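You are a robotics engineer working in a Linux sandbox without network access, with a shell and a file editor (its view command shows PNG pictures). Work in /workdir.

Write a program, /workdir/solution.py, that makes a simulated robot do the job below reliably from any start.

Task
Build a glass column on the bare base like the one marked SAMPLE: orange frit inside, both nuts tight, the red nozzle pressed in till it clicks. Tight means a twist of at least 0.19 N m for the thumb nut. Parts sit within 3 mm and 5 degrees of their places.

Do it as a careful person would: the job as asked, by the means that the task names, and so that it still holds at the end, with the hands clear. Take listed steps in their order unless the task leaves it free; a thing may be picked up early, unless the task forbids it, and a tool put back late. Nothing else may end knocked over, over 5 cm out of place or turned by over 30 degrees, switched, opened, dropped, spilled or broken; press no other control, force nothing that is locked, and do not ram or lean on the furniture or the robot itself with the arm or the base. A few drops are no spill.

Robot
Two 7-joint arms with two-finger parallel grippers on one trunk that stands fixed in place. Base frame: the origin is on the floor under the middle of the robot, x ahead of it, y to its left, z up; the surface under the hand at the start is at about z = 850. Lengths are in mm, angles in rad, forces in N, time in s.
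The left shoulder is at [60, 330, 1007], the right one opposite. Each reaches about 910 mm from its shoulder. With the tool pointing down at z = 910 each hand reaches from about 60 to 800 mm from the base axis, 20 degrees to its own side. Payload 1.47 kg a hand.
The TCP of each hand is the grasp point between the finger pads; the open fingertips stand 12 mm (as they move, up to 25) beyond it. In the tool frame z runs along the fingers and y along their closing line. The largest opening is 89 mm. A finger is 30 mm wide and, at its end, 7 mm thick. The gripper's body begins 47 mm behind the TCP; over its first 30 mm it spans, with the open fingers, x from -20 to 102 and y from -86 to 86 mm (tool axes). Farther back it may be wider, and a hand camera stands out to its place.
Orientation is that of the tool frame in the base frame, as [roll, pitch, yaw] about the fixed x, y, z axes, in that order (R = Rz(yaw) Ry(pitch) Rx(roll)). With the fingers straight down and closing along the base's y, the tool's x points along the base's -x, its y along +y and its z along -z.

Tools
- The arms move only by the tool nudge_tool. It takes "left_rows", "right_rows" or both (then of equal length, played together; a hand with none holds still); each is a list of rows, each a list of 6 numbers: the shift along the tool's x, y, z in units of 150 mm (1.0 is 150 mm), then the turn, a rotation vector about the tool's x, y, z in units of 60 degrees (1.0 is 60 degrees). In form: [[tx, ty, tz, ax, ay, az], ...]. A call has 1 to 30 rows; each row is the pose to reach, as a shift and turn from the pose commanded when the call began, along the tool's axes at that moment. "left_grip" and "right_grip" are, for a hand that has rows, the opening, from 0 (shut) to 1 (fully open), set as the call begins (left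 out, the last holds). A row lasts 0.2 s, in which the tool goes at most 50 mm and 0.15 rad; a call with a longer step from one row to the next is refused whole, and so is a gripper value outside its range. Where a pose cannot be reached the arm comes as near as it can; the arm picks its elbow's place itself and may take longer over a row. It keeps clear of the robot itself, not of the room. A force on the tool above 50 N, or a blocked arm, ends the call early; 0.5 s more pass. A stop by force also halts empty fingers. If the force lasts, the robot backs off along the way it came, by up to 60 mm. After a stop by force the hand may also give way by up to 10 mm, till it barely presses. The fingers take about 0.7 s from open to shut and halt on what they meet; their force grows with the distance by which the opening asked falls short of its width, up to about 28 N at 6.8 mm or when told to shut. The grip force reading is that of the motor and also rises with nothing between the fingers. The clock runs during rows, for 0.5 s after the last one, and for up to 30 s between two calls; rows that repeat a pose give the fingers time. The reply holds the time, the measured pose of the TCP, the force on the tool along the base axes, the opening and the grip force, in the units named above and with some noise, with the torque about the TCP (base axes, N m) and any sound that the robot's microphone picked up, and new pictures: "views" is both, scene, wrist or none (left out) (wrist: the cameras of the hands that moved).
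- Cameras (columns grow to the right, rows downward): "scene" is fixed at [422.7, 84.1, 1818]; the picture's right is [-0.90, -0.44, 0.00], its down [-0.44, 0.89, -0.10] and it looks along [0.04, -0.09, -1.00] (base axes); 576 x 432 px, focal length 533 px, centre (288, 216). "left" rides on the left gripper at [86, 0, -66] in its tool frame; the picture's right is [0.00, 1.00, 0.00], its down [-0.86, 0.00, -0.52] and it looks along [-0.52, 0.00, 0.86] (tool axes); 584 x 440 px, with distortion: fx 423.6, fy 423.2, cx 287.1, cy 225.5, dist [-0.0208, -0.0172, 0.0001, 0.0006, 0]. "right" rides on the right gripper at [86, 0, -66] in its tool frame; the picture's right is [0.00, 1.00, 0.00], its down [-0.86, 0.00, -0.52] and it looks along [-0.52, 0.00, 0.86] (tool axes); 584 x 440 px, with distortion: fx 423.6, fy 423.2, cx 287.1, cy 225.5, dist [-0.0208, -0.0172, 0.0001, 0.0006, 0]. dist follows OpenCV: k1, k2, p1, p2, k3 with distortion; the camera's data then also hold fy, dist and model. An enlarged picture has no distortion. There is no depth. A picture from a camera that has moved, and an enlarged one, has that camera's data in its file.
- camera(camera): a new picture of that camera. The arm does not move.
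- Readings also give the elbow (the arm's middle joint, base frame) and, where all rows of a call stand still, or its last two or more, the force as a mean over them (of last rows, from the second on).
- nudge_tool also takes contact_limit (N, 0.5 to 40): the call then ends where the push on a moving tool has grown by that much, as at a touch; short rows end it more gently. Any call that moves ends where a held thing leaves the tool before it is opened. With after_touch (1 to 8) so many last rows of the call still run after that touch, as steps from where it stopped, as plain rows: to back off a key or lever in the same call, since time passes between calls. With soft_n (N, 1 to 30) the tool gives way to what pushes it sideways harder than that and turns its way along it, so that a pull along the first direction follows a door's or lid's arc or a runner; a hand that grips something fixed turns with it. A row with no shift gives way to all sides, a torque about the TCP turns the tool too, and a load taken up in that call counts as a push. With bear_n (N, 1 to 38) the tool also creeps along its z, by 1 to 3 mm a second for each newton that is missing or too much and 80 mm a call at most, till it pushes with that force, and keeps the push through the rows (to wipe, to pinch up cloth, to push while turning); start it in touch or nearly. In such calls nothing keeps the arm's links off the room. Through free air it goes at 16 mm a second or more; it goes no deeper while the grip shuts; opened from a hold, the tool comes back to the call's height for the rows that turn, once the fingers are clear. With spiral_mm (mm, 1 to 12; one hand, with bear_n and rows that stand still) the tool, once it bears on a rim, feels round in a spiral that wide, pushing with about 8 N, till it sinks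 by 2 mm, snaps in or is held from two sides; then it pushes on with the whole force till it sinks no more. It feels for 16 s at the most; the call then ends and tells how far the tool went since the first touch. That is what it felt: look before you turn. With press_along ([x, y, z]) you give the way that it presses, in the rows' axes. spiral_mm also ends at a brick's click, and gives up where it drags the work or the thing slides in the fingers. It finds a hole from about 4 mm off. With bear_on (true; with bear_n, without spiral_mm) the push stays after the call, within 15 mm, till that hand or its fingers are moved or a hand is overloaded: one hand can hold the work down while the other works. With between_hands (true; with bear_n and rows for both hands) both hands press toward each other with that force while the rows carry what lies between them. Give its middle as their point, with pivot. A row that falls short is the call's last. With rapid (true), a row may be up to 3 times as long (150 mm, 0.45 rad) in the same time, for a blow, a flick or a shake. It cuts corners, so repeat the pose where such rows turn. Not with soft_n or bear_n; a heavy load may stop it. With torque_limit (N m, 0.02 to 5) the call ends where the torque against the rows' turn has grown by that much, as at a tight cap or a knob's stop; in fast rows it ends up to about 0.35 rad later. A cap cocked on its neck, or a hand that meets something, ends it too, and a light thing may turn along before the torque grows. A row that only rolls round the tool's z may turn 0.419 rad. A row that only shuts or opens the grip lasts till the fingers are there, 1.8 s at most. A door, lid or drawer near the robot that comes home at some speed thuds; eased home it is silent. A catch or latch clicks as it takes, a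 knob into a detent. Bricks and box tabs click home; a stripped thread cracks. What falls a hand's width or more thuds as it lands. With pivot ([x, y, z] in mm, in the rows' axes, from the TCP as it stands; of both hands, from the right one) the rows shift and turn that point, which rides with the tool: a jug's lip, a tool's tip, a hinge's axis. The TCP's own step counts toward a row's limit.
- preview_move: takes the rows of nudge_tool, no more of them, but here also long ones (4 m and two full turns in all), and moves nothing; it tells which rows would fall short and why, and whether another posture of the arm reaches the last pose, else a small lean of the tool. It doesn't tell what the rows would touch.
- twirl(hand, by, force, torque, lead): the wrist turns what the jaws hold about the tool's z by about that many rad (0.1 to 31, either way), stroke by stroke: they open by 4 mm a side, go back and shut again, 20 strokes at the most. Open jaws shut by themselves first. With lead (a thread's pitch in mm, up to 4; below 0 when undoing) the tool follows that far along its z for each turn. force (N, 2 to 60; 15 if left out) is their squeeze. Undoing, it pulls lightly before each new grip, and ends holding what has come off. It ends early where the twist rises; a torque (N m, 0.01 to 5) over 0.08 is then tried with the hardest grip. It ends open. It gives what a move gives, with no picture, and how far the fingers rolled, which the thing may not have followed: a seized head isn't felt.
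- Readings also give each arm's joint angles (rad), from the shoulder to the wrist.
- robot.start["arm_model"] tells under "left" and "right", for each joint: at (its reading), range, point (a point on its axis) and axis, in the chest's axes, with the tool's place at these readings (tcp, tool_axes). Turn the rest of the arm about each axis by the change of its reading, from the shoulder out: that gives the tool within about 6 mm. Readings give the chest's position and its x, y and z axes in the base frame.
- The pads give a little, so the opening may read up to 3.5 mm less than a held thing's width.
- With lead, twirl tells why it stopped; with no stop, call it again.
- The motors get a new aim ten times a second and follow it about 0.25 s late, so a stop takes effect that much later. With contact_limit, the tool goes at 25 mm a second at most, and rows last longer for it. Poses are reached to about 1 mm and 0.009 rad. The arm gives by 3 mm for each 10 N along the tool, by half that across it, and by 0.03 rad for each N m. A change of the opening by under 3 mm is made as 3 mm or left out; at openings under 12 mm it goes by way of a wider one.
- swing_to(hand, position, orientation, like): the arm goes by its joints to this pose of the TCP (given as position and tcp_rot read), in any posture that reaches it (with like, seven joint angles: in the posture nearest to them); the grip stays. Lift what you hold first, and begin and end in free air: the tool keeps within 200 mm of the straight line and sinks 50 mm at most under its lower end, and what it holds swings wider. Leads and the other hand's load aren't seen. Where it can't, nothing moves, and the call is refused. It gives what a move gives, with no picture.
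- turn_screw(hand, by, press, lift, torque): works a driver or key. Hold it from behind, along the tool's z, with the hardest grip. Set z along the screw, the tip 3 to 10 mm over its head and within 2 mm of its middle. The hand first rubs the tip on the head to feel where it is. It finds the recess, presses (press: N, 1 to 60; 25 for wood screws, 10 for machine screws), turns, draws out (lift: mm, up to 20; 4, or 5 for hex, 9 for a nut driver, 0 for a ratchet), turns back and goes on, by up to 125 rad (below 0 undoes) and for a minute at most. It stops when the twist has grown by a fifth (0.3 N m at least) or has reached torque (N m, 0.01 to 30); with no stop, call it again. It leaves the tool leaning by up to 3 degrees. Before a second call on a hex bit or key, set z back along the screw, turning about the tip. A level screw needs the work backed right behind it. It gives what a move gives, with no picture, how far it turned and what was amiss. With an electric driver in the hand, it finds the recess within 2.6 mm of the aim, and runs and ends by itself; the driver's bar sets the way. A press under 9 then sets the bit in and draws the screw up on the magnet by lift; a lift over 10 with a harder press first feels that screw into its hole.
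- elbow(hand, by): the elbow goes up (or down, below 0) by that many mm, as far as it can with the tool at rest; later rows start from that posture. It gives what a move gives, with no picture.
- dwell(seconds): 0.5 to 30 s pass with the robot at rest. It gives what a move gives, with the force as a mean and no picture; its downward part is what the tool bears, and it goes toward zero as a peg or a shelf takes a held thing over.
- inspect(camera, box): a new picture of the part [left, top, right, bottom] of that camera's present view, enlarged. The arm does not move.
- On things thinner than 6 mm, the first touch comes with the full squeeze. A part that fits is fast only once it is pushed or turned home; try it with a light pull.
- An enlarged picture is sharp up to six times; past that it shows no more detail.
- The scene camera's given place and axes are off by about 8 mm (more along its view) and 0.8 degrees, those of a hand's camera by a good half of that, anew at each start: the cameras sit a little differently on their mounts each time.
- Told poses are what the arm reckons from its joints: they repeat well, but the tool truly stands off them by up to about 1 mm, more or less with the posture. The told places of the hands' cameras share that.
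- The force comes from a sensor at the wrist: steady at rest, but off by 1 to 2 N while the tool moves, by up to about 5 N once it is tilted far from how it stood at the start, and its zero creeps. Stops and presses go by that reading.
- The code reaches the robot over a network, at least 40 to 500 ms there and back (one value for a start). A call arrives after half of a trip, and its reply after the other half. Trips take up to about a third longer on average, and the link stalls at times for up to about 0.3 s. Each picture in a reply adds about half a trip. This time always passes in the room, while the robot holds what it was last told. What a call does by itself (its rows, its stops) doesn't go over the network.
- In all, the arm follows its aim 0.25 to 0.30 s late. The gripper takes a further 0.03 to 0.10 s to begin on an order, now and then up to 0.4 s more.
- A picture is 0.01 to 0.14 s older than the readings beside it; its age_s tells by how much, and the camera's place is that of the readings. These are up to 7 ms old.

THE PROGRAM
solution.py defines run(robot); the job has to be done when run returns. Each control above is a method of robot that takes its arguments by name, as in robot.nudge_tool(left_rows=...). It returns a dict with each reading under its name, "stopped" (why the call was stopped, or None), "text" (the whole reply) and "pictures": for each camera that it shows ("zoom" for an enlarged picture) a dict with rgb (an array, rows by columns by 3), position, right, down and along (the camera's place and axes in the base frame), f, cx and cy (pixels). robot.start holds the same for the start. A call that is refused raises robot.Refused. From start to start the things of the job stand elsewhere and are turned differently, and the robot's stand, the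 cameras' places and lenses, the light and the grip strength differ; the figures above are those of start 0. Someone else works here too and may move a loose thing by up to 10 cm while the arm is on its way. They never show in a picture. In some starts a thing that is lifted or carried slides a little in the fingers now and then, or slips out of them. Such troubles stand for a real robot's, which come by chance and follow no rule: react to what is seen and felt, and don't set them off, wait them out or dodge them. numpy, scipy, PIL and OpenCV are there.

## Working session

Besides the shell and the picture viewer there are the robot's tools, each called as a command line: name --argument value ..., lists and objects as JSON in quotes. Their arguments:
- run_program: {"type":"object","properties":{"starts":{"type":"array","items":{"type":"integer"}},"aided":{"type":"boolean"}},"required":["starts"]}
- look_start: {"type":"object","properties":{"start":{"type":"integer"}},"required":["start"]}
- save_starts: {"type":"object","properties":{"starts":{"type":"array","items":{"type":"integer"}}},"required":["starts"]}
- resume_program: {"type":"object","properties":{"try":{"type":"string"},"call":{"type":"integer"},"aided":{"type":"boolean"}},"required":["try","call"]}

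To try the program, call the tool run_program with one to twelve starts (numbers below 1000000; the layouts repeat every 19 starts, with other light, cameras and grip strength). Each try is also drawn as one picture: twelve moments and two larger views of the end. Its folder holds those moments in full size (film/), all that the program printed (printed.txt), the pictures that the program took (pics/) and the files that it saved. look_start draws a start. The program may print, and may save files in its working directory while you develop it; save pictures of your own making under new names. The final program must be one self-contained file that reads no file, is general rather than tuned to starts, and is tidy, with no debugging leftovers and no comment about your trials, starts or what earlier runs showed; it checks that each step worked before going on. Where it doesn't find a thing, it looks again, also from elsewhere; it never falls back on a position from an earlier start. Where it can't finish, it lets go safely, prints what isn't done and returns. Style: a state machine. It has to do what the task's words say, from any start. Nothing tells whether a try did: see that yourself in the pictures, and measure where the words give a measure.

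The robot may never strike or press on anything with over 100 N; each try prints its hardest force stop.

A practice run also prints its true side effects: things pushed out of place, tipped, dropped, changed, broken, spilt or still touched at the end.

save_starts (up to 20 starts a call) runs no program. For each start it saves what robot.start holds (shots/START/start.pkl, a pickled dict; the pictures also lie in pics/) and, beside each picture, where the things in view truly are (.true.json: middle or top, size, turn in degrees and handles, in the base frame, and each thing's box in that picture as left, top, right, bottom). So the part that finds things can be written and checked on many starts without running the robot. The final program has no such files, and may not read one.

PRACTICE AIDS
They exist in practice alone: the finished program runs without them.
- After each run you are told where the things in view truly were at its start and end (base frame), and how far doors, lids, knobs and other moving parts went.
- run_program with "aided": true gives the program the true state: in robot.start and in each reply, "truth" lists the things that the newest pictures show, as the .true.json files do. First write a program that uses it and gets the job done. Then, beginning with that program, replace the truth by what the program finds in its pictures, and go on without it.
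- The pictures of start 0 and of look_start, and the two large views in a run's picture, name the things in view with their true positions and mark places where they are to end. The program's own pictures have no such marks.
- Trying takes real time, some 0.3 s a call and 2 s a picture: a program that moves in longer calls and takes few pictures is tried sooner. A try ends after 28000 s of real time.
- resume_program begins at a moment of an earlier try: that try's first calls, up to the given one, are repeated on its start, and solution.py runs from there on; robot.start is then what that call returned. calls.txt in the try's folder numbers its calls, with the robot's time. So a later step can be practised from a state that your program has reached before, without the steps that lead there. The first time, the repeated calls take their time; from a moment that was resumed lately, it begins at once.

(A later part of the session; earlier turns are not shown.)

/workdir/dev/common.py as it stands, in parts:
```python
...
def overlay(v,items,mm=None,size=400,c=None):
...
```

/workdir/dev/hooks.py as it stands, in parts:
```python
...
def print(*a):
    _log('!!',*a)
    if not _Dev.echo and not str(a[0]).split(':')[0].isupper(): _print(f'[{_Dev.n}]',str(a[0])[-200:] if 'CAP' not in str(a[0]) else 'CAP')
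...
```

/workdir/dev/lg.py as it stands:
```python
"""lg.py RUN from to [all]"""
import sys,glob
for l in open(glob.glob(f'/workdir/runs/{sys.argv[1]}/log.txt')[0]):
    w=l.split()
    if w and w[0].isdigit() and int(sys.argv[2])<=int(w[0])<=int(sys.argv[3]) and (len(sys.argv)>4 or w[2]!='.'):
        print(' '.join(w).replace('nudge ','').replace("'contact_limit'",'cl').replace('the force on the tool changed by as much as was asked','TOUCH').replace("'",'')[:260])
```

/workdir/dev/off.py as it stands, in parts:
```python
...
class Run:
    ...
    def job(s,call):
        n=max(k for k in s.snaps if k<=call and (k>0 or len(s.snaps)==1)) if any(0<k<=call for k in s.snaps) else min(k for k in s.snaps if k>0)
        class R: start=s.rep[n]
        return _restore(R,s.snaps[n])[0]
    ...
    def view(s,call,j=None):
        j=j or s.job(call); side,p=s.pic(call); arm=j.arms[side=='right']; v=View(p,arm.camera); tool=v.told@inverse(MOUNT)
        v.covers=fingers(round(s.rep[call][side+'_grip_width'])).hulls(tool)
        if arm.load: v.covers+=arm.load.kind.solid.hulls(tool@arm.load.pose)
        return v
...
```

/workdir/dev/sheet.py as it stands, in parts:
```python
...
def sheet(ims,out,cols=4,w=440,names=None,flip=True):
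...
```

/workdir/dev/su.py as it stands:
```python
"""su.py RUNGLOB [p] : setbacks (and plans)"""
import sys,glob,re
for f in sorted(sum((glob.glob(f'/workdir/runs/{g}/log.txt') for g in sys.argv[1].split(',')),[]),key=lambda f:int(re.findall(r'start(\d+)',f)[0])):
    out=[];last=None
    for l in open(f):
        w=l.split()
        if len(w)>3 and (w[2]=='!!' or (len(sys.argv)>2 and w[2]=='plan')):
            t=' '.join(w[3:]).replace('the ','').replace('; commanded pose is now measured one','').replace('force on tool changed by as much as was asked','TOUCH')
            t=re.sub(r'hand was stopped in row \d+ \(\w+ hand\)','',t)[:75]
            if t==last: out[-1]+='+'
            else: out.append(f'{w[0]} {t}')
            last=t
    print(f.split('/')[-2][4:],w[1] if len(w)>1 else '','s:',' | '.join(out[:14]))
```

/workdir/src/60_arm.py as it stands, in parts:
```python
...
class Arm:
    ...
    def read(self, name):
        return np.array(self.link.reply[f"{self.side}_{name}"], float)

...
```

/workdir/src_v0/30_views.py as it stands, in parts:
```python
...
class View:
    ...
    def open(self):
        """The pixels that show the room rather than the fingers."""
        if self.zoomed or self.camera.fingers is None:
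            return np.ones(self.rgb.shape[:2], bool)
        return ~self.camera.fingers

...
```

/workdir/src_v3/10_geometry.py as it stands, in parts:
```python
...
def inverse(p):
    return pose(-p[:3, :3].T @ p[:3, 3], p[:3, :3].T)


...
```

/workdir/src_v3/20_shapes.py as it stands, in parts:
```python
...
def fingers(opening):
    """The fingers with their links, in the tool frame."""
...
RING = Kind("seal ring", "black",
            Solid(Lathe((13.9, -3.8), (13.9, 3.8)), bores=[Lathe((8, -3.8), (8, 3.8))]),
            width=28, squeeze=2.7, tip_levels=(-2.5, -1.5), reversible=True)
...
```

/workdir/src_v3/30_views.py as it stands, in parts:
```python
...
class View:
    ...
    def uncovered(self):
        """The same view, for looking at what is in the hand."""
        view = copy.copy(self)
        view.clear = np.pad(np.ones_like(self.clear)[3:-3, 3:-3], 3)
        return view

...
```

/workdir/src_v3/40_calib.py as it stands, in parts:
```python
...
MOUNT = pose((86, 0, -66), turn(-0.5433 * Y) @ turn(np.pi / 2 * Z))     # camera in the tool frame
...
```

run_program --starts '[1,3,4,6,7,9]' --aided true

```text
start 1: the program ran to its end; ended at 851 s after 444 calls; force stops 0; side effects: gc seal is still touched; picture: runs/029_start1/film.png
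truly, at the start (base frame, mm): column base middle [624.0, -186.0, 927.0], turned -90.0 degrees; outlet block middle [476.0, -353.0, 866.0], turned -134.0 degrees; seal ring middle [704.0, -87.0, 854.0], turned -81.0 degrees; column tube middle [492.0, -227.0, 892.0], turned -32.0 degrees; frit middle [495.0, -99.0, 858.0], turned -178.0 degrees; inlet block middle [716.0, 19.0, 862.0], turned -92.0 degrees; thumb nut middle [585.0, -40.0, 858.0], turned -14.0 degrees; thumb nut middle [434.0, -64.0, 858.0], turned -133.0 degrees; inlet nozzle middle [528.0, -112.0, 865.0], turned 175.0 degrees; column parts board middle [600.0, 115.0, 858.0], turned -90.0 degrees; lab cleaner bottle trigger middle [793.0, -345.0, 1030.0], turned to -0.0 degrees (shut 0.0, open 20.0); sponge middle [800.0, -240.0, 866.0]; lab cleaner bottle middle [820.0, -360.0, 962.0], turned -30.0 degrees
truly, at the end (base frame, mm): column base middle [624.0, -186.0, 927.0], turned -90.0 degrees; outlet block middle [488.0, -354.0, 866.0], turned -140.0 degrees; seal ring middle [490.0, -355.0, 886.0], turned 165.0 degrees; column tube middle [492.0, -227.0, 892.0], turned -32.0 degrees; frit middle [495.0, -99.0, 858.0], turned -178.0 degrees; inlet block middle [716.0, 19.0, 862.0], turned -92.0 degrees; thumb nut middle [585.0, -40.0, 858.0], turned -14.0 degrees; thumb nut middle [434.0, -64.0, 858.0], turned -133.0 degrees; inlet nozzle middle [528.0, -112.0, 865.0], turned 175.0 degrees; lab cleaner bottle trigger middle [793.0, -345.0, 1030.0], turned to -0.0 degrees (shut 0.0, open 20.0); sponge middle [800.0, -240.0, 866.0]; lab cleaner bottle middle [820.0, -360.0, 962.0], turned -30.0 degrees; dial middle [830.0, -130.0, 898.0], turned to 0.0 degrees (shut 0.0, open 355.0); kitchen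 timer middle [830.0, -130.0, 867.0], turned -90.0 degrees
truly, parts that move: lab cleaner bottle trigger turns from 0 (shut) to 20 (open) degrees: -0 at the start, -0 to -0 on the way, -0 at the end; dial turns from 0 (shut) to 355 (open) degrees: 0 at the start, 0 to 0 on the way, 0 at the end; balance switch turns from 0 (shut) to 24 (open) degrees: -0 at the start, -0 to -0 on the way, -0 at the end; heater dial turns from 0 (shut) to 140 (open) degrees: 0 at the start, 0 to 0 on the way, 0 at the end
92 hook [ 1.2 -0.6] z 870.0 tilt 0 seen 871 0 0.69
138 zig [ 1.2 -0.6] z 882.0 tilt 24 seen 882 25 0.82
175 hook [-1.2  0. ] z 870.0 tilt 0 seen 870 0 0.67
216 zig [-1.2  0. ] z 870.0 tilt 0 seen 869 0 0.66
255 hook [-1.2 -0.6] z 870.0 tilt 0 seen 871 0 0.7
296 zig [-1.2 -0.6] z 870.0 tilt 0 seen 871 0 0.7
336 hook [-2.2  0. ] z 870.0 tilt 0 seen 871 0 0.69
378 zig [-2.2  0. ] z 870.0 tilt 0 seen 871 0 0.7
418 hook [-2.2 -0.6] z 882.0 tilt 19 seen 882 16 0.79
[445] CAP
real 1101 cpu 59

start 3: the program ran to its end; ended at 851 s after 414 calls; force stops 0; side effects: none; picture: runs/029_start3/film.png
truly, at the start (base frame, mm): column base middle [495.0, -111.0, 927.0], turned -144.0 degrees; outlet block middle [391.0, -271.0, 866.0], turned -103.0 degrees; seal ring middle [544.0, -10.0, 854.0], turned 58.0 degrees; column tube middle [377.0, 217.0, 892.0], turned 143.0 degrees; frit middle [387.0, -73.0, 858.0], turned -52.0 degrees; inlet block middle [314.0, -43.0, 862.0], turned 29.0 degrees; thumb nut middle [552.0, 218.0, 858.0], turned -156.0 degrees; thumb nut middle [346.0, 73.0, 858.0], turned 45.0 degrees; inlet nozzle middle [503.0, -220.0, 865.0], turned 53.0 degrees; column parts board middle [487.0, 84.0, 858.0], turned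 -83.0 degrees; tube cap middle [650.0, 300.0, 964.0], turned 175.0 degrees; beaker middle [660.0, -20.0, 898.0], turned -90.0 degrees; beaker middle [680.0, 80.0, 886.0], turned -90.0 degrees; tube cap middle [650.0, 342.0, 964.0], turned 175.0 degrees; sample tube middle [650.0, 300.0, 910.0], turned 175.0 degrees; tube rack middle [650.0, 300.0, 877.0], turned -90.0 degrees
truly, at the end (base frame, mm): column base middle [495.0, -111.0, 927.0], turned -144.0 degrees; outlet block middle [390.0, -266.0, 866.0], turned -101.0 degrees; seal ring middle [395.0, -266.0, 881.0], turned 153.0 degrees; column tube middle [377.0, 217.0, 892.0], turned 143.0 degrees; frit middle [387.0, -73.0, 858.0], turned -52.0 degrees; inlet block middle [314.0, -43.0, 862.0], turned 29.0 degrees; thumb nut middle [552.0, 218.0, 858.0], turned -156.0 degrees; thumb nut middle [346.0, 73.0, 858.0], turned 45.0 degrees; inlet nozzle middle [503.0, -220.0, 865.0], turned 53.0 degrees; tube cap middle [650.0, 342.0, 964.0], turned 175.0 degrees; tube cap middle [650.0, 300.0, 964.0], turned 175.0 degrees; sample tube middle [650.0, 342.0, 910.0], turned 175.0 degrees; sample tube middle [650.0, 300.0, 910.0], turned 175.0 degrees; tube rack middle [650.0, 300.0, 877.0], turned -90.0 degrees; culture dish middle [800.0, 330.0, 856.0], turned -90.0 degrees
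truly, parts that move: dial turns from 0 (shut) to 355 (open) degrees: 0 at the start, 0 to 0 on the way, 0 at the end; lab cleaner bottle trigger turns from 0 (shut) to 20 (open) degrees: -0 at the start, -0 to -0 on the way, -0 at the end; heater switch turns from 0 (shut) to 24 (open) degrees: -0 at the start, -0 to -0 on the way, -0 at the end; heater dial turns from 0 (shut) to 140 (open) degrees: 0 at the start, 0 to 0 on the way, 0 at the end; balance switch turns from 0 (shut) to 24 (open) degrees: -0 at the start, -0 to -0 on the way, -0 at the end; pipette plunger slides from 0 (shut) to 14 (open) mm: -0 at the start, -0 to -0 on the way, -0 at the end
151 hook [-1.2 -0.6] z 870.0 tilt 0 seen 871 0 0.62
190 zig [-1.2 -0.6] z 870.0 tilt 0 seen 872 0 0.59
231 hook [-2.2  0.6] z 870.0 tilt 0 seen 870 0 0.64
273 zig [-2.2  0.6] z 881.0 tilt 43 seen 880 34 0.65
[415] CAP
real 1177 cpu 140

start 4: the program ran to its end; ended at 852 s after 462 calls; force stops 0; side effects: gc seal is still touched; picture: runs/029_start4/film.png
truly, at the start (base frame, mm): column base middle [411.0, 57.0, 927.0], turned -92.0 degrees; outlet block middle [626.0, -132.0, 866.0], turned -30.0 degrees; seal ring middle [415.0, -48.0, 854.0], turned -75.0 degrees; column tube middle [527.0, -180.0, 892.0], turned -38.0 degrees; frit middle [568.0, 61.0, 858.0], turned -54.0 degrees; inlet block middle [470.0, 270.0, 862.0], turned -164.0 degrees; thumb nut middle [603.0, -44.0, 858.0], turned 36.0 degrees; thumb nut middle [635.0, 26.0, 858.0], turned 28.0 degrees; inlet nozzle middle [434.0, 210.0, 865.0], turned -139.0 degrees; column parts board middle [550.0, 165.0, 858.0], turned -90.0 degrees; tube cap middle [750.0, 350.0, 964.0], turned 175.0 degrees;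 tube cap middle [750.0, 392.0, 964.0], turned 175.0 degrees; sample tube middle [750.0, 350.0, 910.0], turned 175.0 degrees
truly, at the end (base frame, mm): column base middle [411.0, 57.0, 927.0], turned -92.0 degrees; outlet block middle [631.0, -143.0, 866.0], turned -29.0 degrees; seal ring middle [626.0, -120.0, 1030.0], turned -156.0 degrees; column tube middle [527.0, -180.0, 892.0], turned -38.0 degrees; frit middle [568.0, 61.0, 858.0], turned -54.0 degrees; inlet block middle [470.0, 270.0, 862.0], turned -164.0 degrees; thumb nut middle [603.0, -44.0, 858.0], turned 36.0 degrees; thumb nut middle [635.0, 26.0, 858.0], turned 28.0 degrees; inlet nozzle middle [434.0, 210.0, 865.0], turned -139.0 degrees; dial middle [780.0, -80.0, 898.0], turned to 0.0 degrees (shut 0.0, open 355.0); sponge middle [750.0, -190.0, 866.0]; kitchen timer middle [780.0, -80.0, 867.0], turned -90.0 degrees; beaker middle [760.0, 30.0, 898.0], turned -90.0 degrees; lab cleaner bottle middle [770.0, -310.0, 962.0], turned -30.0 degrees; balance switch middle [902.0, -202.0, 877.0], turned to -0.0 degrees (shut 0.0, open 24.0); beaker middle [780.0, 130.0, 886.0], turned -90.0 degrees
truly, parts that move: dial turns from 0 (shut) to 355 (open) degrees: 0 at the start, 0 to 0 on the way, 0 at the end; heater dial turns from 0 (shut) to 140 (open) degrees: 0 at the start, 0 to 0 on the way, 0 at the end; lab cleaner bottle trigger turns from 0 (shut) to 20 (open) degrees: -0 at the start, -0 to -0 on the way, -0 at the end; balance switch turns from 0 (shut) to 24 (open) degrees: -0 at the start, -0 to -0 on the way, -0 at the end; base cupboard door turns from 0 (shut) to 105 (open) degrees: 0 at the start, 0 to 0 on the way, 0 at the end
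103 hook [-2.2 -0.6] z 870.0 tilt 0 seen 870 0 0.55
144 zig [-2.2 -0.6] z 881.0 tilt 44 seen 882 39 0.41
361 hook [-2.2 -0.6] z 870.0 tilt 0 seen 871 0 0.52
406 zig [-2.2 -0.6] z 880.0 tilt 55 seen 880 20 0.26
450 hook [2.2 0. ] z 879.0 tilt 11 seen 881 0 0.53
[463] CAP
real 1232 cpu 90

start 6: the program ran to its end; ended at 868 s after 375 calls; force stops 0; side effects: none; picture: runs/029_start6/film.png
truly, at the start (base frame, mm): column base middle [496.0, -94.0, 927.0], turned 17.0 degrees; outlet block middle [682.0, -248.0, 866.0], turned 108.0 degrees; seal ring middle [719.0, -54.0, 854.0], turned 111.0 degrees; column tube middle [609.0, -167.0, 892.0], turned -161.0 degrees; frit middle [486.0, 109.0, 858.0], turned -12.0 degrees; inlet block middle [635.0, -22.0, 862.0], turned 87.0 degrees; thumb nut middle [694.0, 1.0, 858.0], turned -132.0 degrees; thumb nut middle [708.0, 217.0, 858.0], turned 103.0 degrees; inlet nozzle middle [481.0, 162.0, 865.0], turned 84.0 degrees; column parts board middle [600.0, 115.0, 858.0], turned -90.0 degrees
truly, at the end (base frame, mm): column base middle [496.0, -94.0, 927.0], turned 17.0 degrees; outlet block middle [680.0, -244.0, 866.0], turned 111.0 degrees; seal ring middle [686.0, -245.0, 880.0], turned 136.0 degrees; column tube middle [609.0, -167.0, 892.0], turned -161.0 degrees; frit middle [486.0, 109.0, 858.0], turned -12.0 degrees; inlet block middle [635.0, -22.0, 862.0], turned 87.0 degrees; thumb nut middle [694.0, 1.0, 858.0], turned -132.0 degrees; thumb nut middle [708.0, 217.0, 858.0], turned 103.0 degrees; inlet nozzle middle [481.0, 162.0, 865.0], turned 84.0 degrees
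truly, parts that move: dial turns from 0 (shut) to 355 (open) degrees: 0 at the start, 0 to 0 on the way, 0 at the end; lab cleaner bottle trigger turns from 0 (shut) to 20 (open) degrees: -0 at the start, -0 to -0 on the way, -0 at the end; heater switch turns from 0 (shut) to 24 (open) degrees: -0 at the start, -0 to -0 on the way, -0 at the end; heater dial turns from 0 (shut) to 140 (open) degrees: 0 at the start, 0 to 0 on the way, 0 at the end; vortex speed dial turns from 0 (shut) to 120 (open) degrees: 0 at the start, 0 to 0 on the way, 0 at the end; balance switch turns from 0 (shut) to 24 (open) degrees: -0 at the start, -0 to -0 on the way, -0 at the end; tare key slides from 0 (shut) to 3 (open) mm: -0 at the start, -0 to -0 on the way, -0 at the end; pipette plunger slides from 0 (shut) to 14 (open) mm: -0 at the start, -0 to -0 on the way, -0 at the end
88 hook [-2.2  0. ] z 879.0 tilt 13 seen 878 0 0.46
132 zig [-2.2  0. ] z 880.0 tilt 55 seen 880 37 0.27
[376] CAP
real 1159 cpu 163

start 7: the program ran to its end; ended at 851 s after 443 calls; force stops 0; side effects: none; picture: runs/029_start7/film.png
truly, at the start (base frame, mm): column base middle [625.0, -105.0, 927.0], turned -82.0 degrees; outlet block middle [447.0, -355.0, 866.0], turned 76.0 degrees; seal ring middle [431.0, 7.0, 854.0], turned 15.0 degrees; column tube middle [477.0, -94.0, 892.0], turned -49.0 degrees; frit middle [715.0, -112.0, 858.0], turned -162.0 degrees; inlet block middle [481.0, -182.0, 862.0], turned -115.0 degrees; thumb nut middle [702.0, 186.0, 858.0], turned -129.0 degrees; thumb nut middle [543.0, -270.0, 858.0], turned 89.0 degrees; inlet nozzle middle [495.0, 9.0, 865.0], turned -30.0 degrees; column parts board middle [600.0, 115.0, 858.0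], turned -90.0 degrees
truly, at the end (base frame, mm): column base middle [625.0, -105.0, 927.0], turned -82.0 degrees; outlet block middle [441.0, -354.0, 866.0], turned 79.0 degrees; seal ring middle [446.0, -353.0, 881.0], turned 155.0 degrees; column tube middle [477.0, -94.0, 892.0], turned -49.0 degrees; frit middle [715.0, -112.0, 858.0], turned -162.0 degrees; inlet block middle [481.0, -182.0, 862.0], turned -115.0 degrees; thumb nut middle [702.0, 186.0, 858.0], turned -129.0 degrees; thumb nut middle [543.0, -270.0, 858.0], turned 89.0 degrees; inlet nozzle middle [495.0, 9.0, 865.0], turned -30.0 degrees; lab cleaner bottle trigger middle [793.0, -345.0, 1030.0], turned to -0.0 degrees (shut 0.0, open 20.0); lab cleaner bottle middle [820.0, -360.0, 962.0], turned -30.0 degrees; sponge middle [800.0, -240.0, 866.0]
truly, parts that move: dial turns from 0 (shut) to 355 (open) degrees: 0 at the start, 0 to 0 on the way, 0 at the end; lab cleaner bottle trigger turns from 0 (shut) to 20 (open) degrees: -0 at the start, -0 to -0 on the way, -0 at the end
96 hook [1.2 0. ] z 882.0 tilt 20 seen 880 20 0.72
138 zig [1.2 0. ] z 870.0 tilt 0 seen 870 0 0.58
179 hook [1.2 0. ] z 870.0 tilt 0 seen 869 0 0.62
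223 zig [1.2 0. ] z 870.0 tilt 0 seen 869 0 0.62
266 hook [-2.2  0. ] z 881.0 tilt 40 seen 880 33 0.67
360 zig [-2.2  0. ] z 870.0 tilt 180 seen 869 0 0.61
397 hook [-1.2  0.6] z 870.0 tilt 180 seen 870 0 0.62
442 zig [-1.2  0.6] z 881.0 tilt 137 seen 879 35 0.64
[444] CAP
real 1073 cpu 71

start 9: the program ran to its end; ended at 851 s after 373 calls; force stops 0; side effects: none; picture: runs/029_start9/film.png
truly, at the start (base frame, mm): column base middle [457.0, -212.0, 927.0], turned -76.0 degrees; outlet block middle [404.0, -343.0, 866.0], turned -124.0 degrees; seal ring middle [605.0, 219.0, 854.0], turned -99.0 degrees; column tube middle [567.0, -139.0, 892.0], turned -138.0 degrees; frit middle [595.0, 16.0, 858.0], turned 52.0 degrees; inlet block middle [381.0, 140.0, 862.0], turned 98.0 degrees; thumb nut middle [323.0, -194.0, 858.0], turned -139.0 degrees; thumb nut middle [461.0, -47.0, 858.0], turned 85.0 degrees; inlet nozzle middle [536.0, 2.0, 865.0], turned 172.0 degrees; column parts board middle [500.0, 115.0, 858.0], turned -90.0 degrees; beaker middle [710.0, -20.0, 898.0], turned -90.0 degrees; tube cap middle [700.0, 300.0, 964.0], turned 175.0 degrees; beaker middle [730.0, 80.0, 886.0], turned -90.0 degrees; tube cap middle [700.0, 342.0, 964.0], turned 175.0 degrees; sample tube middle [700.0, 300.0, 910.0], turned 175.0 degrees; tube rack middle [700.0, 300.0, 877.0], turned -90.0 degrees
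truly, at the end (base frame, mm): column base middle [457.0, -212.0, 927.0], turned -76.0 degrees; outlet block middle [408.0, -342.0, 866.0], turned -124.0 degrees; seal ring middle [360.0, -13.0, 854.0], turned 127.0 degrees; column tube middle [567.0, -139.0, 892.0], turned -138.0 degrees; frit middle [595.0, 16.0, 858.0], turned 52.0 degrees; inlet block middle [381.0, 140.0, 862.0], turned 98.0 degrees; thumb nut middle [323.0, -194.0, 858.0], turned -139.0 degrees; thumb nut middle [461.0, -47.0, 858.0], turned 85.0 degrees; inlet nozzle middle [536.0, 2.0, 865.0], turned 172.0 degrees; column parts board middle [500.0, 115.0, 858.0], turned -90.0 degrees; tube cap middle [700.0, 300.0, 964.0], turned 175.0 degrees; tube cap middle [700.0, 342.0, 964.0], turned 175.0 degrees; sample tube middle [700.0, 300.0, 910.0], turned 175.0 degrees; sample tube middle [700.0, 342.0, 910.0], turned 175.0 degrees; tube rack middle [700.0, 300.0, 877.0], turned -90.0 degrees; sample tube middle [700.0, 384.0, 910.0], turned 175.0 degrees
truly, parts that move: dial turns from 0 (shut) to 355 (open) degrees: 0 at the start, 0 to 0 on the way, 0 at the end; lab cleaner bottle trigger turns from 0 (shut) to 20 (open) degrees: -0 at the start, -0 to -0 on the way, -0 at the end; vortex speed dial turns from 0 (shut) to 120 (open) degrees: 0 at the start, 0 to 0 on the way, 0 at the end; tip drawer slides from 0 (shut) to 380 (open) mm: 0 at the start, 0 to 0 on the way, 0 at the end
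150 hook [-2.2  0. ] z 870.0 tilt 0 seen 869 0 0.6
196 zig [-2.2  0. ] z 881.0 tilt 46 seen 880 39 0.63
[374] CAP
real 1230 cpu 105
```

```bash
cd /workdir; python3 dev/su.py '029*' | cut -c1-900; python3 dev/lg.py 029_start7 240 266 a | grep -v swing | cut -c1-170 | tail -22; python3 dev/lg.py 029_start3 273 285 | cut -c1-170
```

```text
start1  s: 138 CHECK: seal ring does not sit in its place+ | 445 ution.py", line 1350, in follow
start3  s: 61 PICK: right : held thing left tool | 63 RECOVER: seal ring is not in fingers | 273 CHECK: seal ring does not sit in its place | 276 PICK: seal ring is not where it was | 317 SEARCH: seal ring is nowhere to be seen | 366 PICK: seal ring is not where it was | 415 ~~~~~^^^^^^^^^
start4  s: 144 CHECK: seal ring does not sit in its place | 163 INSERT: outlet block is not where it was+ | 406 CHECK: seal ring does not sit in its place+ | 463 l[:3, 1]))
start6  s: 132 CHECK: seal ring does not sit in its place | 137 PICK: seal ring is not where it was+ | 240 SEARCH: seal ring is nowhere to be seen+++ | 376 line 1425, in park
start7  s: 96 CHECK: seal ring does not sit in its place+ | 277 INSERT: right : held thing left tool | 278 RECOVER: seal ring is not in fingers | 442 CHECK: seal ring does not sit in its place | 444 ^^^^^^^^^^^^^^^^^^^^^^^^^^^^^^^^^^^^^^^^^^^^^
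start9  s: 57 PICK: seal ring is not where it was | 166 INSERT: right : held thing left tool | 196 CHECK: seal ring does not sit in its place | 218 INSERT: outlet block is not where it was+ | 353 SET_DOWN: seal ring is not where it was | 374 h
249 479 . r 1 {cl: 5} p [445.4, -352.6, 913.7] F [0.1, 0.0, 0.3] Mz 0.01 w 26.4 2.5
250 480 . r 1 {cl: 5} p [445.4, -352.6, 913.8] F [0.2, 0.1, 0.3] Mz 0.01 w 26.4 2.6
251 481 . r 1 {cl: 5} p [444.3, -351.4, 914.6] F [-0.1, 0.0, 0.3] Mz 0.01 w 26.4 2.2
252 483 . r 3 {cl: 6} p [442.4, -353.2, 912.2] F [0.1, 0.1, 0.0] Mz 0.01 w 26.4 2.4
253 484 . r 4 {cl: 6} p [442.2, -352.0, 907.3] F [0.1, -0.1, 0.3] Mz 0.0 w 26.4 2.3
254 486 . r 4 {cl: 6} p [447.3, -352.9, 905.6] F [0.4, -0.1, 0.5] Mz 0.0 w 26.0 1.3
255 487 . r 3 {cl: 6} p [444.6, -352.2, 903.0] F [0.2, -0.2, 0.2] Mz 0.01 w 25.6 0.6
256 490 . r 8 {cl: 4} p [444.8, -352.2, 891.5] F [-0.1, 0.1, 0.2] Mz 0.01 w 25.6 0.9
257 491 . r 1 {right_grip: 0.47} p [444.8, -352.2, 891.7] F [0.1, 0.0, 0.4] Mz 0.01 w 41.6 0.0
258 493 . r 4 {cl: 5} p [444.2, -352.3, 927.0] F [0.2, -0.1, 0.1] Mz 0.0 w 41.6 0.1
259 496 . r 11 p [444.3, -352.5, 1049.6] F [0.3, -0.2, 0.1] Mz 0.0 w 41.6 0.0
259 496 CHECK 0
262 501 . r 1 {right_grip: 1.0} p [515.0, -359.1, 1052.6] F [0.1, -0.1, 0.3] Mz 0.01 w 88.3 0.1
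263 502 . r 1 {views: wrist} p [515.0, -359.1, 1052.6] F [0.1, -0.3, 0.2] Mz 0.01 w 88.3 0.1
266 506 . r 1 {views: wrist} p [501.8, -311.8, 1048.3] F [0.0, 0.2, 0.2] Mz 0.01 w 88.3 0.0
266 506 part outlet block [ 443.2 -353.5 865.7] tilt 0.0 s 0.40 raw 0.40 err [ 0.2 -0.5 -0.3] ttilt 0
266 506 check seal ring [ 447.2 -352.7 880.4] tilt 33.2 s 0.67 off [ 1.5 -3.8 10.6] err [ 0.2 0.3 -0.6] ttilt 40
266 506 !! CHECK: the seal ring does not sit in its place
266 506 RECOVER 0
266 506 PLAN 0
266 506 plan right seal ring direct pitch 0 [-0. 0. 22.3]
266 506 PICK 0
273 536 part outlet block [ 389.7 -267.9 865.9] tilt 0.0 s 0.39 raw 0.39 err [-0.3 -1.9 -0.1] ttilt 0
273 536 check seal ring [ 393.8 -267.9 880.5] tilt 34.2 s 0.65 off [ 0.8 -4.1 10.6] err [-1.2 -1.9 -0.5] ttilt 43
273 536 !! CHECK: the seal ring does not sit in its place
273 536 RECOVER 0
273 536 PLAN 0
273 536 plan right seal ring direct pitch 0 [-0. 0. 22.3]
273 536 PICK 0
276 541 part seal ring [ 389.8 -271.9 880.5] tilt 34.2 s 0.00 raw 0.00 err [-5.2 -5.9 -0.5] ttilt 43
276 541 !! PICK: the seal ring is not where it was
276 541 RECOVER 0
276 541 PLAN 0
276 541 SEARCH 0
```

```bash
cd /workdir; python3 dev/lg.py 028_start1 53 67 | cut -c1-170; grep -h -B6 -A1 'hand seal ring' runs/029*/log.txt | grep -A5 "grip': 0.28" | grep -E "grip'|hand seal" | sed 's/  */ /g' | cut -c1-130 | head -60; cat > /tmp/a.py <<'E'
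exec(open('/workdir/dev/off.py').read())
R=Run('028_start1'); j=R.job(67); ims=[]
for c in (67,80):
    v=R.view(c,j).uncovered(); T=v.told@inverse(MOUNT); print(T)
    ims.append(overlay(v,[(RING.solid,T@j.arms[1].load.pose),(fingers(26.4),T)],mm=32,size=700))
sheet(ims,'/workdir/v/a.png',2,700)
E
python3 /tmp/a.py
```

```text
53 91 base 6 base [ 626.2 -186.6 857.4] tilt 0.0 s 0.67 yaw 90.0 err [ 2.2 -0.6 0.4] ttilt 0
53 91 base 6 base [ 626.3 -186.6 857.1] tilt 0.0 s 0.67 yaw 89.9 err [ 2.3 -0.6 0.1] ttilt 0
53 91 stock level 850.1 edge 410.0 | base [ 626.3 -186.6 857.1] tilt 0.0 s 0.67 | base [ 651.7 -371.9 856.9] tilt 0.0 s 0.60 | parts board [598.9 114.3 858.6] tilt 0.0 s 
53 91 PLAN 0
53 91 plan right seal ring direct pitch 0 [-0. 0. 22.3]
53 91 PICK 0
57 129 part seal ring [705.7 -88.4 853.9] tilt 0.0 s 0.85 raw 0.85 err [ 1.7 -1.4 -0.1] ttilt 0
59 138 part seal ring [705.4 -89.2 853.9] tilt 0.0 s 0.87 raw 0.87 err [ 1.4 -2.2 -0.1] ttilt 0
67 150 hand seal ring [-1.5 0. 21.8] moved [-1. 0. -1.] pitch -0.1 s 0.68 err [ 0.7 -3.4 -1. ] ttilt 4
67 150 PLAN 0
67 150 plan right seal ring direct pitch 0 [-1.5 0. 21.8]
67 150 INSERT 0
 63 144 . nudge r 4 {'right_grip': 0.28} p [705.1, -88.6, 876.6] F [0.9, -0.2, 1.1] Mz 0.0 w 26.0 2.4 
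 65 148 hand seal ring [-1.2 -0.1 22.4] moved [-0.8 -0.1 -0.8] pitch -0.8 s 0.70 err [ 1. -2.5 0.4] ttilt 0
103 221 . nudge r 4 {'right_grip': 0.28} p [477.1, -352.8, 892.3] F [0.3, -0.3, -0.2] Mz -0.01 w 27.3 3.9 
105 224 hand seal ring [-0. -0. 21.3] moved [-0.3 -0. -0.3] pitch 0.3 s 0.76 err [ 1.5 -1.4 1.1] ttilt 0
147 301 . nudge r 4 {'right_grip': 0.28} p [465.7, -350.0, 902.2] F [0.6, -0.1, -0.4] Mz -0.01 w 27.3 3.9 
149 305 hand seal ring [ 0.2 -0. 23.1] moved [ 0.1 -0. 0.1] pitch -0.5 s 0.81 err [ 1.5 -1.1 0. ] ttilt 24
183 370 . nudge r 4 {'right_grip': 0.28} p [479.4, -352.2, 892.3] F [0.4, -0.1, -0.1] Mz 0.0 w 26.8 3.9 
185 373 hand seal ring [-0.3 -0. 21.8] moved [-0. -0. 0.] pitch 0.3 s 0.72 err [ 1.1 -0.8 0.9] ttilt 0
224 445 . nudge r 4 {'right_grip': 0.28} p [479.9, -351.3, 892.0] F [0.5, -0.2, -0.1] Mz 0.0 w 26.4 3.3 
226 448 hand seal ring [-0. -0.1 21.8] moved [-0.1 -0.1 -0.1] pitch -0.2 s 0.71 err [ 0.9 -1.3 0.9] ttilt 0
263 518 . nudge r 4 {'right_grip': 0.28} p [481.3, -350.9, 892.8] F [0.5, -0.1, -0.1] Mz -0.01 w 27.5 5.9 
265 521 hand seal ring [-0.6 -0. 22.8] moved [-0.2 -0. -0.2] pitch -0.6 s 0.74 err [ 0.8 -1.2 -0.1] ttilt 0
305 594 . nudge r 4 {'right_grip': 0.28} p [483.7, -349.5, 892.9] F [0.8, -0.3, -0.3] Mz 0.0 w 27.5 6.1 
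307 597 hand seal ring [-0.1 -0. 22.2] moved [-0.1 -0. -0. ] pitch 0.3 s 0.73 err [ 1.6 -1.2 1. ] ttilt 0
346 667 . nudge r 4 {'right_grip': 0.28} p [485.7, -348.9, 893.1] F [0.4, -0.2, -0.2] Mz -0.01 w 27.5 5.8 
348 671 hand seal ring [-0.6 -0. 22.6] moved [-0.2 -0. -0.2] pitch -0.1 s 0.73 err [ 1. -0.9 0.4] ttilt 0
386 742 . nudge r 4 {'right_grip': 0.28} p [487.6, -347.8, 892.0] F [0.7, -0.3, 0.1] Mz -0.01 w 26.4 1.9 
388 746 hand seal ring [-0.7 -0.1 21.9] moved [-0.1 -0.1 -0.1] pitch -0.1 s 0.73 err [ 0.8 -1.1 0.7] ttilt 0
426 817 . nudge r 4 {'right_grip': 0.28} p [497.9, -354.3, 904.2] F [0.2, -0.5, 0.5] Mz -0.04 w 27.5 4.6 
428 821 hand seal ring [-0.1 -0. 22.3] moved [ 0.1 -0. 0.1] pitch 0.7 s 0.67 err [ 2. -1.3 1.1] ttilt 19
 60 136 . nudge r 4 {'right_grip': 0.28} p [545.3, -11.4, 875.9] F [-0.1, -0.1, 0.1] Mz 0.0 w 26.8 3.6 row 4 (right hand): the hel
116 257 . nudge r 4 {'right_grip': 0.28} p [545.1, -9.3, 875.3] F [-0.3, 0.5, 0.9] Mz -0.02 w 26.5 3.0 row 4 (right hand): the hel
118 260 hand seal ring [ 0.4 0.2 21.7] moved [-0.3 0.2 -0.2] pitch -0.3 s 0.55 err [-0.8 -1.3 -0.3] ttilt 0
160 336 . nudge r 4 {'right_grip': 0.28} p [389.6, -268.2, 891.6] F [0.2, 0.7, 0.2] Mz -0.01 w 28.1 6.8 
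162 339 hand seal ring [ 0.3 0. 22.3] moved [-0.2 0. -0.2] pitch -0.3 s 0.68 err [-1. -2. -0.4] ttilt 0
201 410 . nudge r 4 {'right_grip': 0.28} p [390.9, -266.6, 891.4] F [-0.1, 0.2, 0.2] Mz -0.02 w 27.6 7.0 
203 413 hand seal ring [-0.1 0. 22.2] moved [-0.1 0. -0.1] pitch -0.4 s 0.68 err [-0.8 -1.2 -0.4] ttilt 0
239 479 . nudge r 4 {'right_grip': 0.28} p [393.0, -266.7, 891.4] F [0.2, 0.7, 0.0] Mz -0.01 w 28.1 6.1 
241 482 hand seal ring [-0.5 0. 22.3] moved [-0.3 0. -0.2] pitch -0.7 s 0.67 err [-0.3 -1.2 -0.9] ttilt 0
 69 135 . nudge r 4 {'right_grip': 0.28} p [414.0, -48.4, 875.9] F [0.1, 0.1, 0.2] Mz 0.0 w 25.5 1.4 
 71 138 hand seal ring [-0.3 0. 22.1] moved [-0.2 0. -0.2] pitch 0.0 s 0.57 err [ 0.9 -0.7 0.3] ttilt 0
112 210 . nudge r 4 {'right_grip': 0.28} p [628.9, -136.8, 891.0] F [0.7, -0.1, 1.7] Mz -0.01 w 26.0 0.3 
114 213 hand seal ring [-0.7 0. 22.7] moved [-0.2 0. -0.1] pitch 0.3 s 0.65 err [ 0.5 -1. -1.1] ttilt 0
152 282 . nudge r 4 {'right_grip': 0.28} p [638.5, -130.7, 905.7] F [0.2, -0.5, 0.0] Mz 0.02 w 26.0 0.7 
154 284 hand seal ring [-12.9 0.1 23.1] moved [0. 0.1 0.1] pitch -0.7 s 0.67 err [ 1.1 -0.3 0.1] ttilt 44
329 614 . nudge r 4 {'right_grip': 0.28} p [477.6, -104.6, 875.6] F [0.1, -0.1, -0.3] Mz 0.0 w 26.0 0.6 
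331 618 hand seal ring [ 0.5 -0. 22.1] moved [-0.1 -0. -0.1] pitch -0.3 s 0.60 err [ 0.7 -0.3 -0.4] ttilt 0
372 691 . nudge r 4 {'right_grip': 0.28} p [633.3, -142.7, 891.1] F [0.2, -0.3, -0.5] Mz 0.0 w 26.0 1.2 
374 694 hand seal ring [-0.1 0. 22.4] moved [-0.2 0. -0.1] pitch 0.4 s 0.63 err [ 1.7 -0.7 -1. ] ttilt 0
416 769 . nudge r 4 {'right_grip': 0.28} p [625.0, -128.0, 899.8] F [0.2, 0.8, -0.4] Mz -0.05 w 25.5 1.0 
418 772 hand seal ring [-1.3 0.1 23.1] moved [-1. 0.1 0.5] pitch -24.4 s 0.54 err [ 1.5 -1.6 -0.6] ttilt 55
458 844 . nudge r 4 {'right_grip': 0.28} p [629.5, -142.7, 901.9] F [0.3, -0.2, -0.5] Mz 0.01 w 28.4 7.9 
460 847 hand seal ring [-0.6 0.1 23.1] moved [0. 0.1 0. ] pitch -5.7 s 0.54 err [ 1.4 -0. 0.2] ttilt 11
 58 143 . nudge r 4 {'right_grip': 0.28} p [716.1, -52.8, 880.3] F [-0.4, 0.2, 0.2] Mz 0.01 w 26.4 3.1 
 60 147 hand seal ring [-14.6 0.1 25. ] moved [-1.6 0.1 1.2] pitch -4.6 s 0.70 err [ 0.4 0.4 -3.1] ttilt 1
 98 232 . nudge r 4 {'right_grip': 0.28} p [685.7, -247.7, 903.6] F [-0.2, -0.3, -0.1] Mz 0.03 w 27.2 5.5 
100 236 hand seal ring [-10.6 0.2 23.5] moved [0.4 0.2 0.4] pitch -18.4 s 0.70 err [ 0.7 0.4 -0.9] ttilt 13
 63 141 . nudge r 4 {'right_grip': 0.28} p [430.5, 8.0, 876.9] F [0.0, 0.0, 0.2] Mz 0.01 w 25.6 1.4 
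 65 144 hand seal ring [ 0.3 0.1 22.1] moved [0.1 0.1 0.1] pitch 0.8 s 0.49 err [-0.6 -0.5 -0.3] ttilt 0
104 220 . nudge r 4 {'right_grip': 0.28} p [438.8, -352.6, 900.3] F [0.1, -0.2, 0.7] Mz 0.01 w 26.8 2.3 
106 223 hand seal ring [-0.1 -0. 21.8] moved [ 0. -0. 0.] pitch -1.0 s 0.71 err [-0.8 -0.2 -3.3] ttilt 20
149 300 . nudge r 4 {'right_grip': 0.28} p [441.4, -353.8, 890.8] F [0.3, -0.1, 0.3] Mz 0.02 w 26.4 2.0 
151 303 hand seal ring [-0.3 -0.1 22.7] moved [-0.1 -0.1 -0.1] pitch 0.2 s 0.72 err [-1.6 -0.2 -3.1] ttilt 0
190 373 . nudge r 4 {'right_grip': 0.28} p [442.3, -354.0, 890.7] F [0.3, -0.2, 0.7] Mz 0.0 w 26.0 0.0 
192 377 hand seal ring [-0.5 -0.1 22.6] moved [ 0. -0.1 0.1] pitch -0.1 s 0.67 err [-1.9 0. -2.9] ttilt 0
234 451 . nudge r 4 {'right_grip': 0.28} p [441.1, -352.4, 890.9] F [0.0, -0.2, 0.4] Mz 0.01 w 26.4 2.0 
236 454 hand seal ring [ 0.2 -0.1 22.9] moved [-0. -0.1 -0. ] pitch 0.1 s 0.72 err [-1.5 -0.2 -3.3] ttilt 0
274 526 . nudge r 4 {'right_grip': 0.28} p [459.6, -352.4, 898.1] F [-0.2, 0.0, 0.4] Mz 0.01 w 27.9 5.7 
276 530 hand seal ring [ 0. -0.2 22.4] moved [-0.1 -0.2 -0.1] pitch -0.1 s 0.61 err [-1.7 0.4 -0.9] ttilt 40
330 644 . nudge r 4 {'right_grip': 0.28} p [478.3, -344.4, 880.9] F [0.1, -0.2, 0.1] Mz 0.02 w 26.0 0.9 
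[[  0.4   0.9  -0.  706.3]
 [  0.9  -0.4   0.  -89.1]
 [  0.   -0.   -1.  910.8]
 [  0.    0.    0.    1. ]]
[[   1.    -0.2    0.   478.9]
 [  -0.2   -1.     0.  -353.2]
 [   0.    -0.    -1.   917.6]
 [   0.     0.     0.     1. ]]
```

View /workdir/v/a.png

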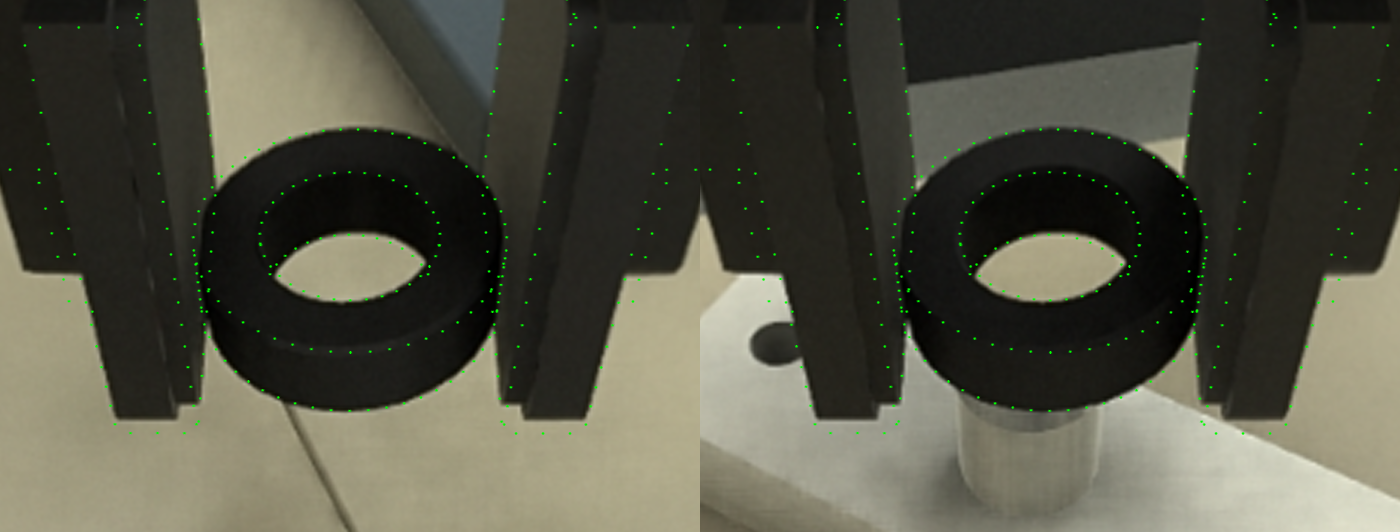

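```bash
cd /workdir; python3 dev/lg.py 029_start3 58 63 a | cut -c1-170; python3 dev/lg.py 029_start9 160 168 a | cut -c1-170;  python3 dev/lg.py 029_start9 204 218 | cut -c1-170; python3 dev/lg.py 029_start4 146 163 | cut -c1-170; python3 dev/lg.py 029_start9 346 353 a| cut -c1-170; cat > /tmp/a.py <<'E'
exec(open('/workdir/dev/off.py').read())
ims=[]
for n,c in (('029_start3',63),('029_start4',163),('029_start9',218),('029_start9',353)):
    R=Run(n); ims.append(R.view(c).rgb)
sheet(ims,'/workdir/v/a.png',2,584)
E
python3 /tmp/a.py
```

```text
58 132 . r 1 {cl: 5} p [544.5, -11.4, 885.9] F [-0.4, 0.1, 0.1] Mz 0.0 w 41.6 0.0
59 134 . r 7 {cl: 3.0} p [545.4, -11.4, 876.0] F [-0.1, -0.1, 0.1] Mz 0.0 w 41.6 0.1
60 136 . r 4 {right_grip: 0.28} p [545.3, -11.4, 875.9] F [-0.1, -0.1, 0.1] Mz 0.0 w 26.8 3.6 row 4 (right hand): the held thing left the tool
61 138 . r 4 {cl: 5} p [544.7, -11.7, 891.2] F [-0.2, 0.0, -0.1] Mz 0.0 w 25.5 0.1 row 2 (right hand): the held thing left the tool
61 138 !! PICK: the right hand was stopped in row 2 (right hand): the held thing left the tool; the commanded pose is now the measured one
61 138 RECOVER 0
62 141 . r 15 p [544.8, -12.2, 1061.8] F [0.0, 0.0, 0.1] Mz -0.01 w 25.5 0.1
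63 142 . r 1 {views: wrist} p [544.8, -12.2, 1062.1] F [-0.1, 0.1, 0.2] Mz -0.01 w 25.5 0.0
63 142 hand seal ring [ 0.1 -0. 22.2] moved [-0.2 -0. -0.2] pitch -0.0 s 0.08 err [ -0.5 -2.9 186.3] ttilt 0
63 142 !! RECOVER: the seal ring is not in the fingers
63 142 RECOVER 0
63 142 PLAN 0
63 142 SEARCH 0
160 378 . r 3 {cl: 5} p [410.8, -340.7, 901.1] F [0.5, 0.0, -0.7] Mz 0.01 w 41.6 0.0
161 379 . r 1 {cl: 5} p [410.7, -340.6, 901.3] F [0.3, 0.0, -0.6] Mz 0.0 w 41.6 0.1
162 382 . r 7 {cl: 3.0} p [410.5, -340.6, 890.6] F [0.2, -0.3, -0.5] Mz 0.0 w 41.6 0.0
163 384 . r 4 {right_grip: 0.28} p [410.6, -340.7, 890.7] F [0.1, -0.2, 0.0] Mz 0.0 w 27.6 5.3
164 386 . r 4 {cl: 5} p [410.2, -340.7, 925.8] F [0.0, -0.6, -0.2] Mz 0.0 w 27.6 5.9
165 387 . r 1 {views: wrist} p [410.4, -340.7, 925.8] F [0.1, -0.6, 0.2] Mz 0.0 w 27.6 5.2
165 387 hand seal ring [-0.3 -0. 22.2] moved [ 0. -0. 0.] pitch -0.8 s 0.70 err [-0.4 -0.8 -0.9] ttilt 0
165 387 PLAN 0
165 387 plan right seal ring direct pitch 1 [-0.3 -0. 22.2]
165 387 INSERT 0
166 390 . r 11 p [409.8, -340.6, 972.0] F [0.6, -0.6, -0.3] Mz 0.0 w 26.0 1.4 row 5 (right hand): the held thing left the tool
166 390 !! INSERT: the right hand was stopped in row 5 (right hand): the held thing left the tool; the commanded pose is now the measured one
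166 390 RECOVER 0
167 392 . r 7 p [409.5, -340.9, 1050.8] F [0.4, -0.1, -0.5] Mz 0.0 w 26.0 1.4
168 393 . r 1 {views: wrist} p [409.5, -340.8, 1050.5] F [0.4, -0.3, -0.5] Mz 0.0 w 26.0 1.0
168 393 hand seal ring [ 0.2 -0. 27. ] moved [0.5 0. 4.9] pitch -0.4 s 0.59 err [-1.5 -0.5 -2. ] ttilt 1
168 393 PLAN 0
168 393 plan right seal ring direct pitch 1 [ 0.2 -0. 27. ]
168 393 INSERT 0
209 481 hand seal ring [11.9 0. 24. ] moved [-0.2 0. -0.2] pitch -0.2 s 0.58 err [ 0.2 -0.9 -0.8] ttilt 46
209 481 PLAN 0
209 481 plan right seal ring direct pitch -35 [11.9 0. 24. ]
209 481 INSERT 0
218 500 hand seal ring [11.8 0. 24. ] moved [-0.1 0. -0. ] pitch -0.0 s 0.69 err [ 0. -0.9 -0.1] ttilt 1
218 500 part outlet block [ 405. -347. 865.8] tilt 0.0 s 0.00 raw 0.00 err [-3. -5. -0.2] ttilt 0
218 500 !! INSERT: the outlet block is not where it was
218 500 RECOVER 0
147 268 part seal ring [ 632.3 -135.4 881.6] tilt 37.5 s 0.49 raw 0.49 err [ 0.3 -1.4 0.6] ttilt 44
149 275 part seal ring [ 633.1 -134.7 880.8] tilt 37.7 s 0.77 raw 0.77 err [ 1.1 -0.7 -0.2] ttilt 44
154 284 hand seal ring [-12.9 0.1 23.1] moved [0. 0.1 0.1] pitch -0.7 s 0.67 err [ 1.1 -0.3 0.1] ttilt 44
154 284 PLAN 0
154 284 plan right seal ring direct pitch 51 [-12.9 0.1 23.1]
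154 284 INSERT 0
163 300 hand seal ring [-12.9 0.2 23.1] moved [0. 0.1 0.1] pitch -0.4 s 0.72 err [ 0.7 -1.1 -0.6] ttilt 6
163 300 part outlet block [ 627.6 -137. 866.1] tilt 0.0 s 0.00 raw 0.26 err [ 0.6 -1. 0.1] ttilt 0
163 300 !! INSERT: the outlet block is not where it was
163 300 RECOVER 0
346 790 . swing r 0 p [362.3, -11.5, 1058.4] F [0.3, -0.1, -1.3] Mz -0.01 w 25.5 1.0
347 791 . r 1 {views: wrist} p [362.2, -11.4, 1058.5] F [0.4, -0.3, -1.1] Mz -0.03 w 25.5 2.0
347 791 hand seal ring [11.8 0.1 24. ] moved [ 0.1 -0. 0.1] pitch -0.3 s 0.62 err [-0.1 -1.8 0.1] ttilt 0
348 800 . r 18 {cl: 5} p [360.9, -11.3, 887.9] F [0.2, 0.0, -0.6] Mz 0.0 w 25.5 0.8
349 803 . r 8 {cl: 3.0} p [361.5, -10.4, 878.7] F [0.1, -0.2, -0.4] Mz 0.0 w 25.5 0.8 row 8 (right hand): TOUCH
350 804 . r 1 {right_grip: 0.47} p [361.5, -10.5, 878.7] F [0.1, -0.2, -1.0] Mz 0.01 w 41.6 0.1
351 806 . r 4 {cl: 5} p [360.9, -10.7, 914.1] F [0.2, 0.2, -0.6] Mz 0.0 w 41.6 0.1
352 810 . r 12 p [360.9, -10.7, 1052.2] F [0.3, -0.3, -0.6] Mz -0.03 w 41.6 0.1
353 811 . r 1 {views: wrist} p [360.9, -10.7, 1052.3] F [0.3, -0.5, -0.5] Mz -0.04 w 41.6 0.0
353 811 part seal ring [356.3 -18.6 853.6] tilt 0.0 s 0.00 raw 0.00 err [-3.7 -5.6 -0.4] ttilt 0
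353 811 !! SET_DOWN: the seal ring is not where it was
353 811 RECOVER 0
353 811 PLAN 0
353 811 SEARCH 0
```

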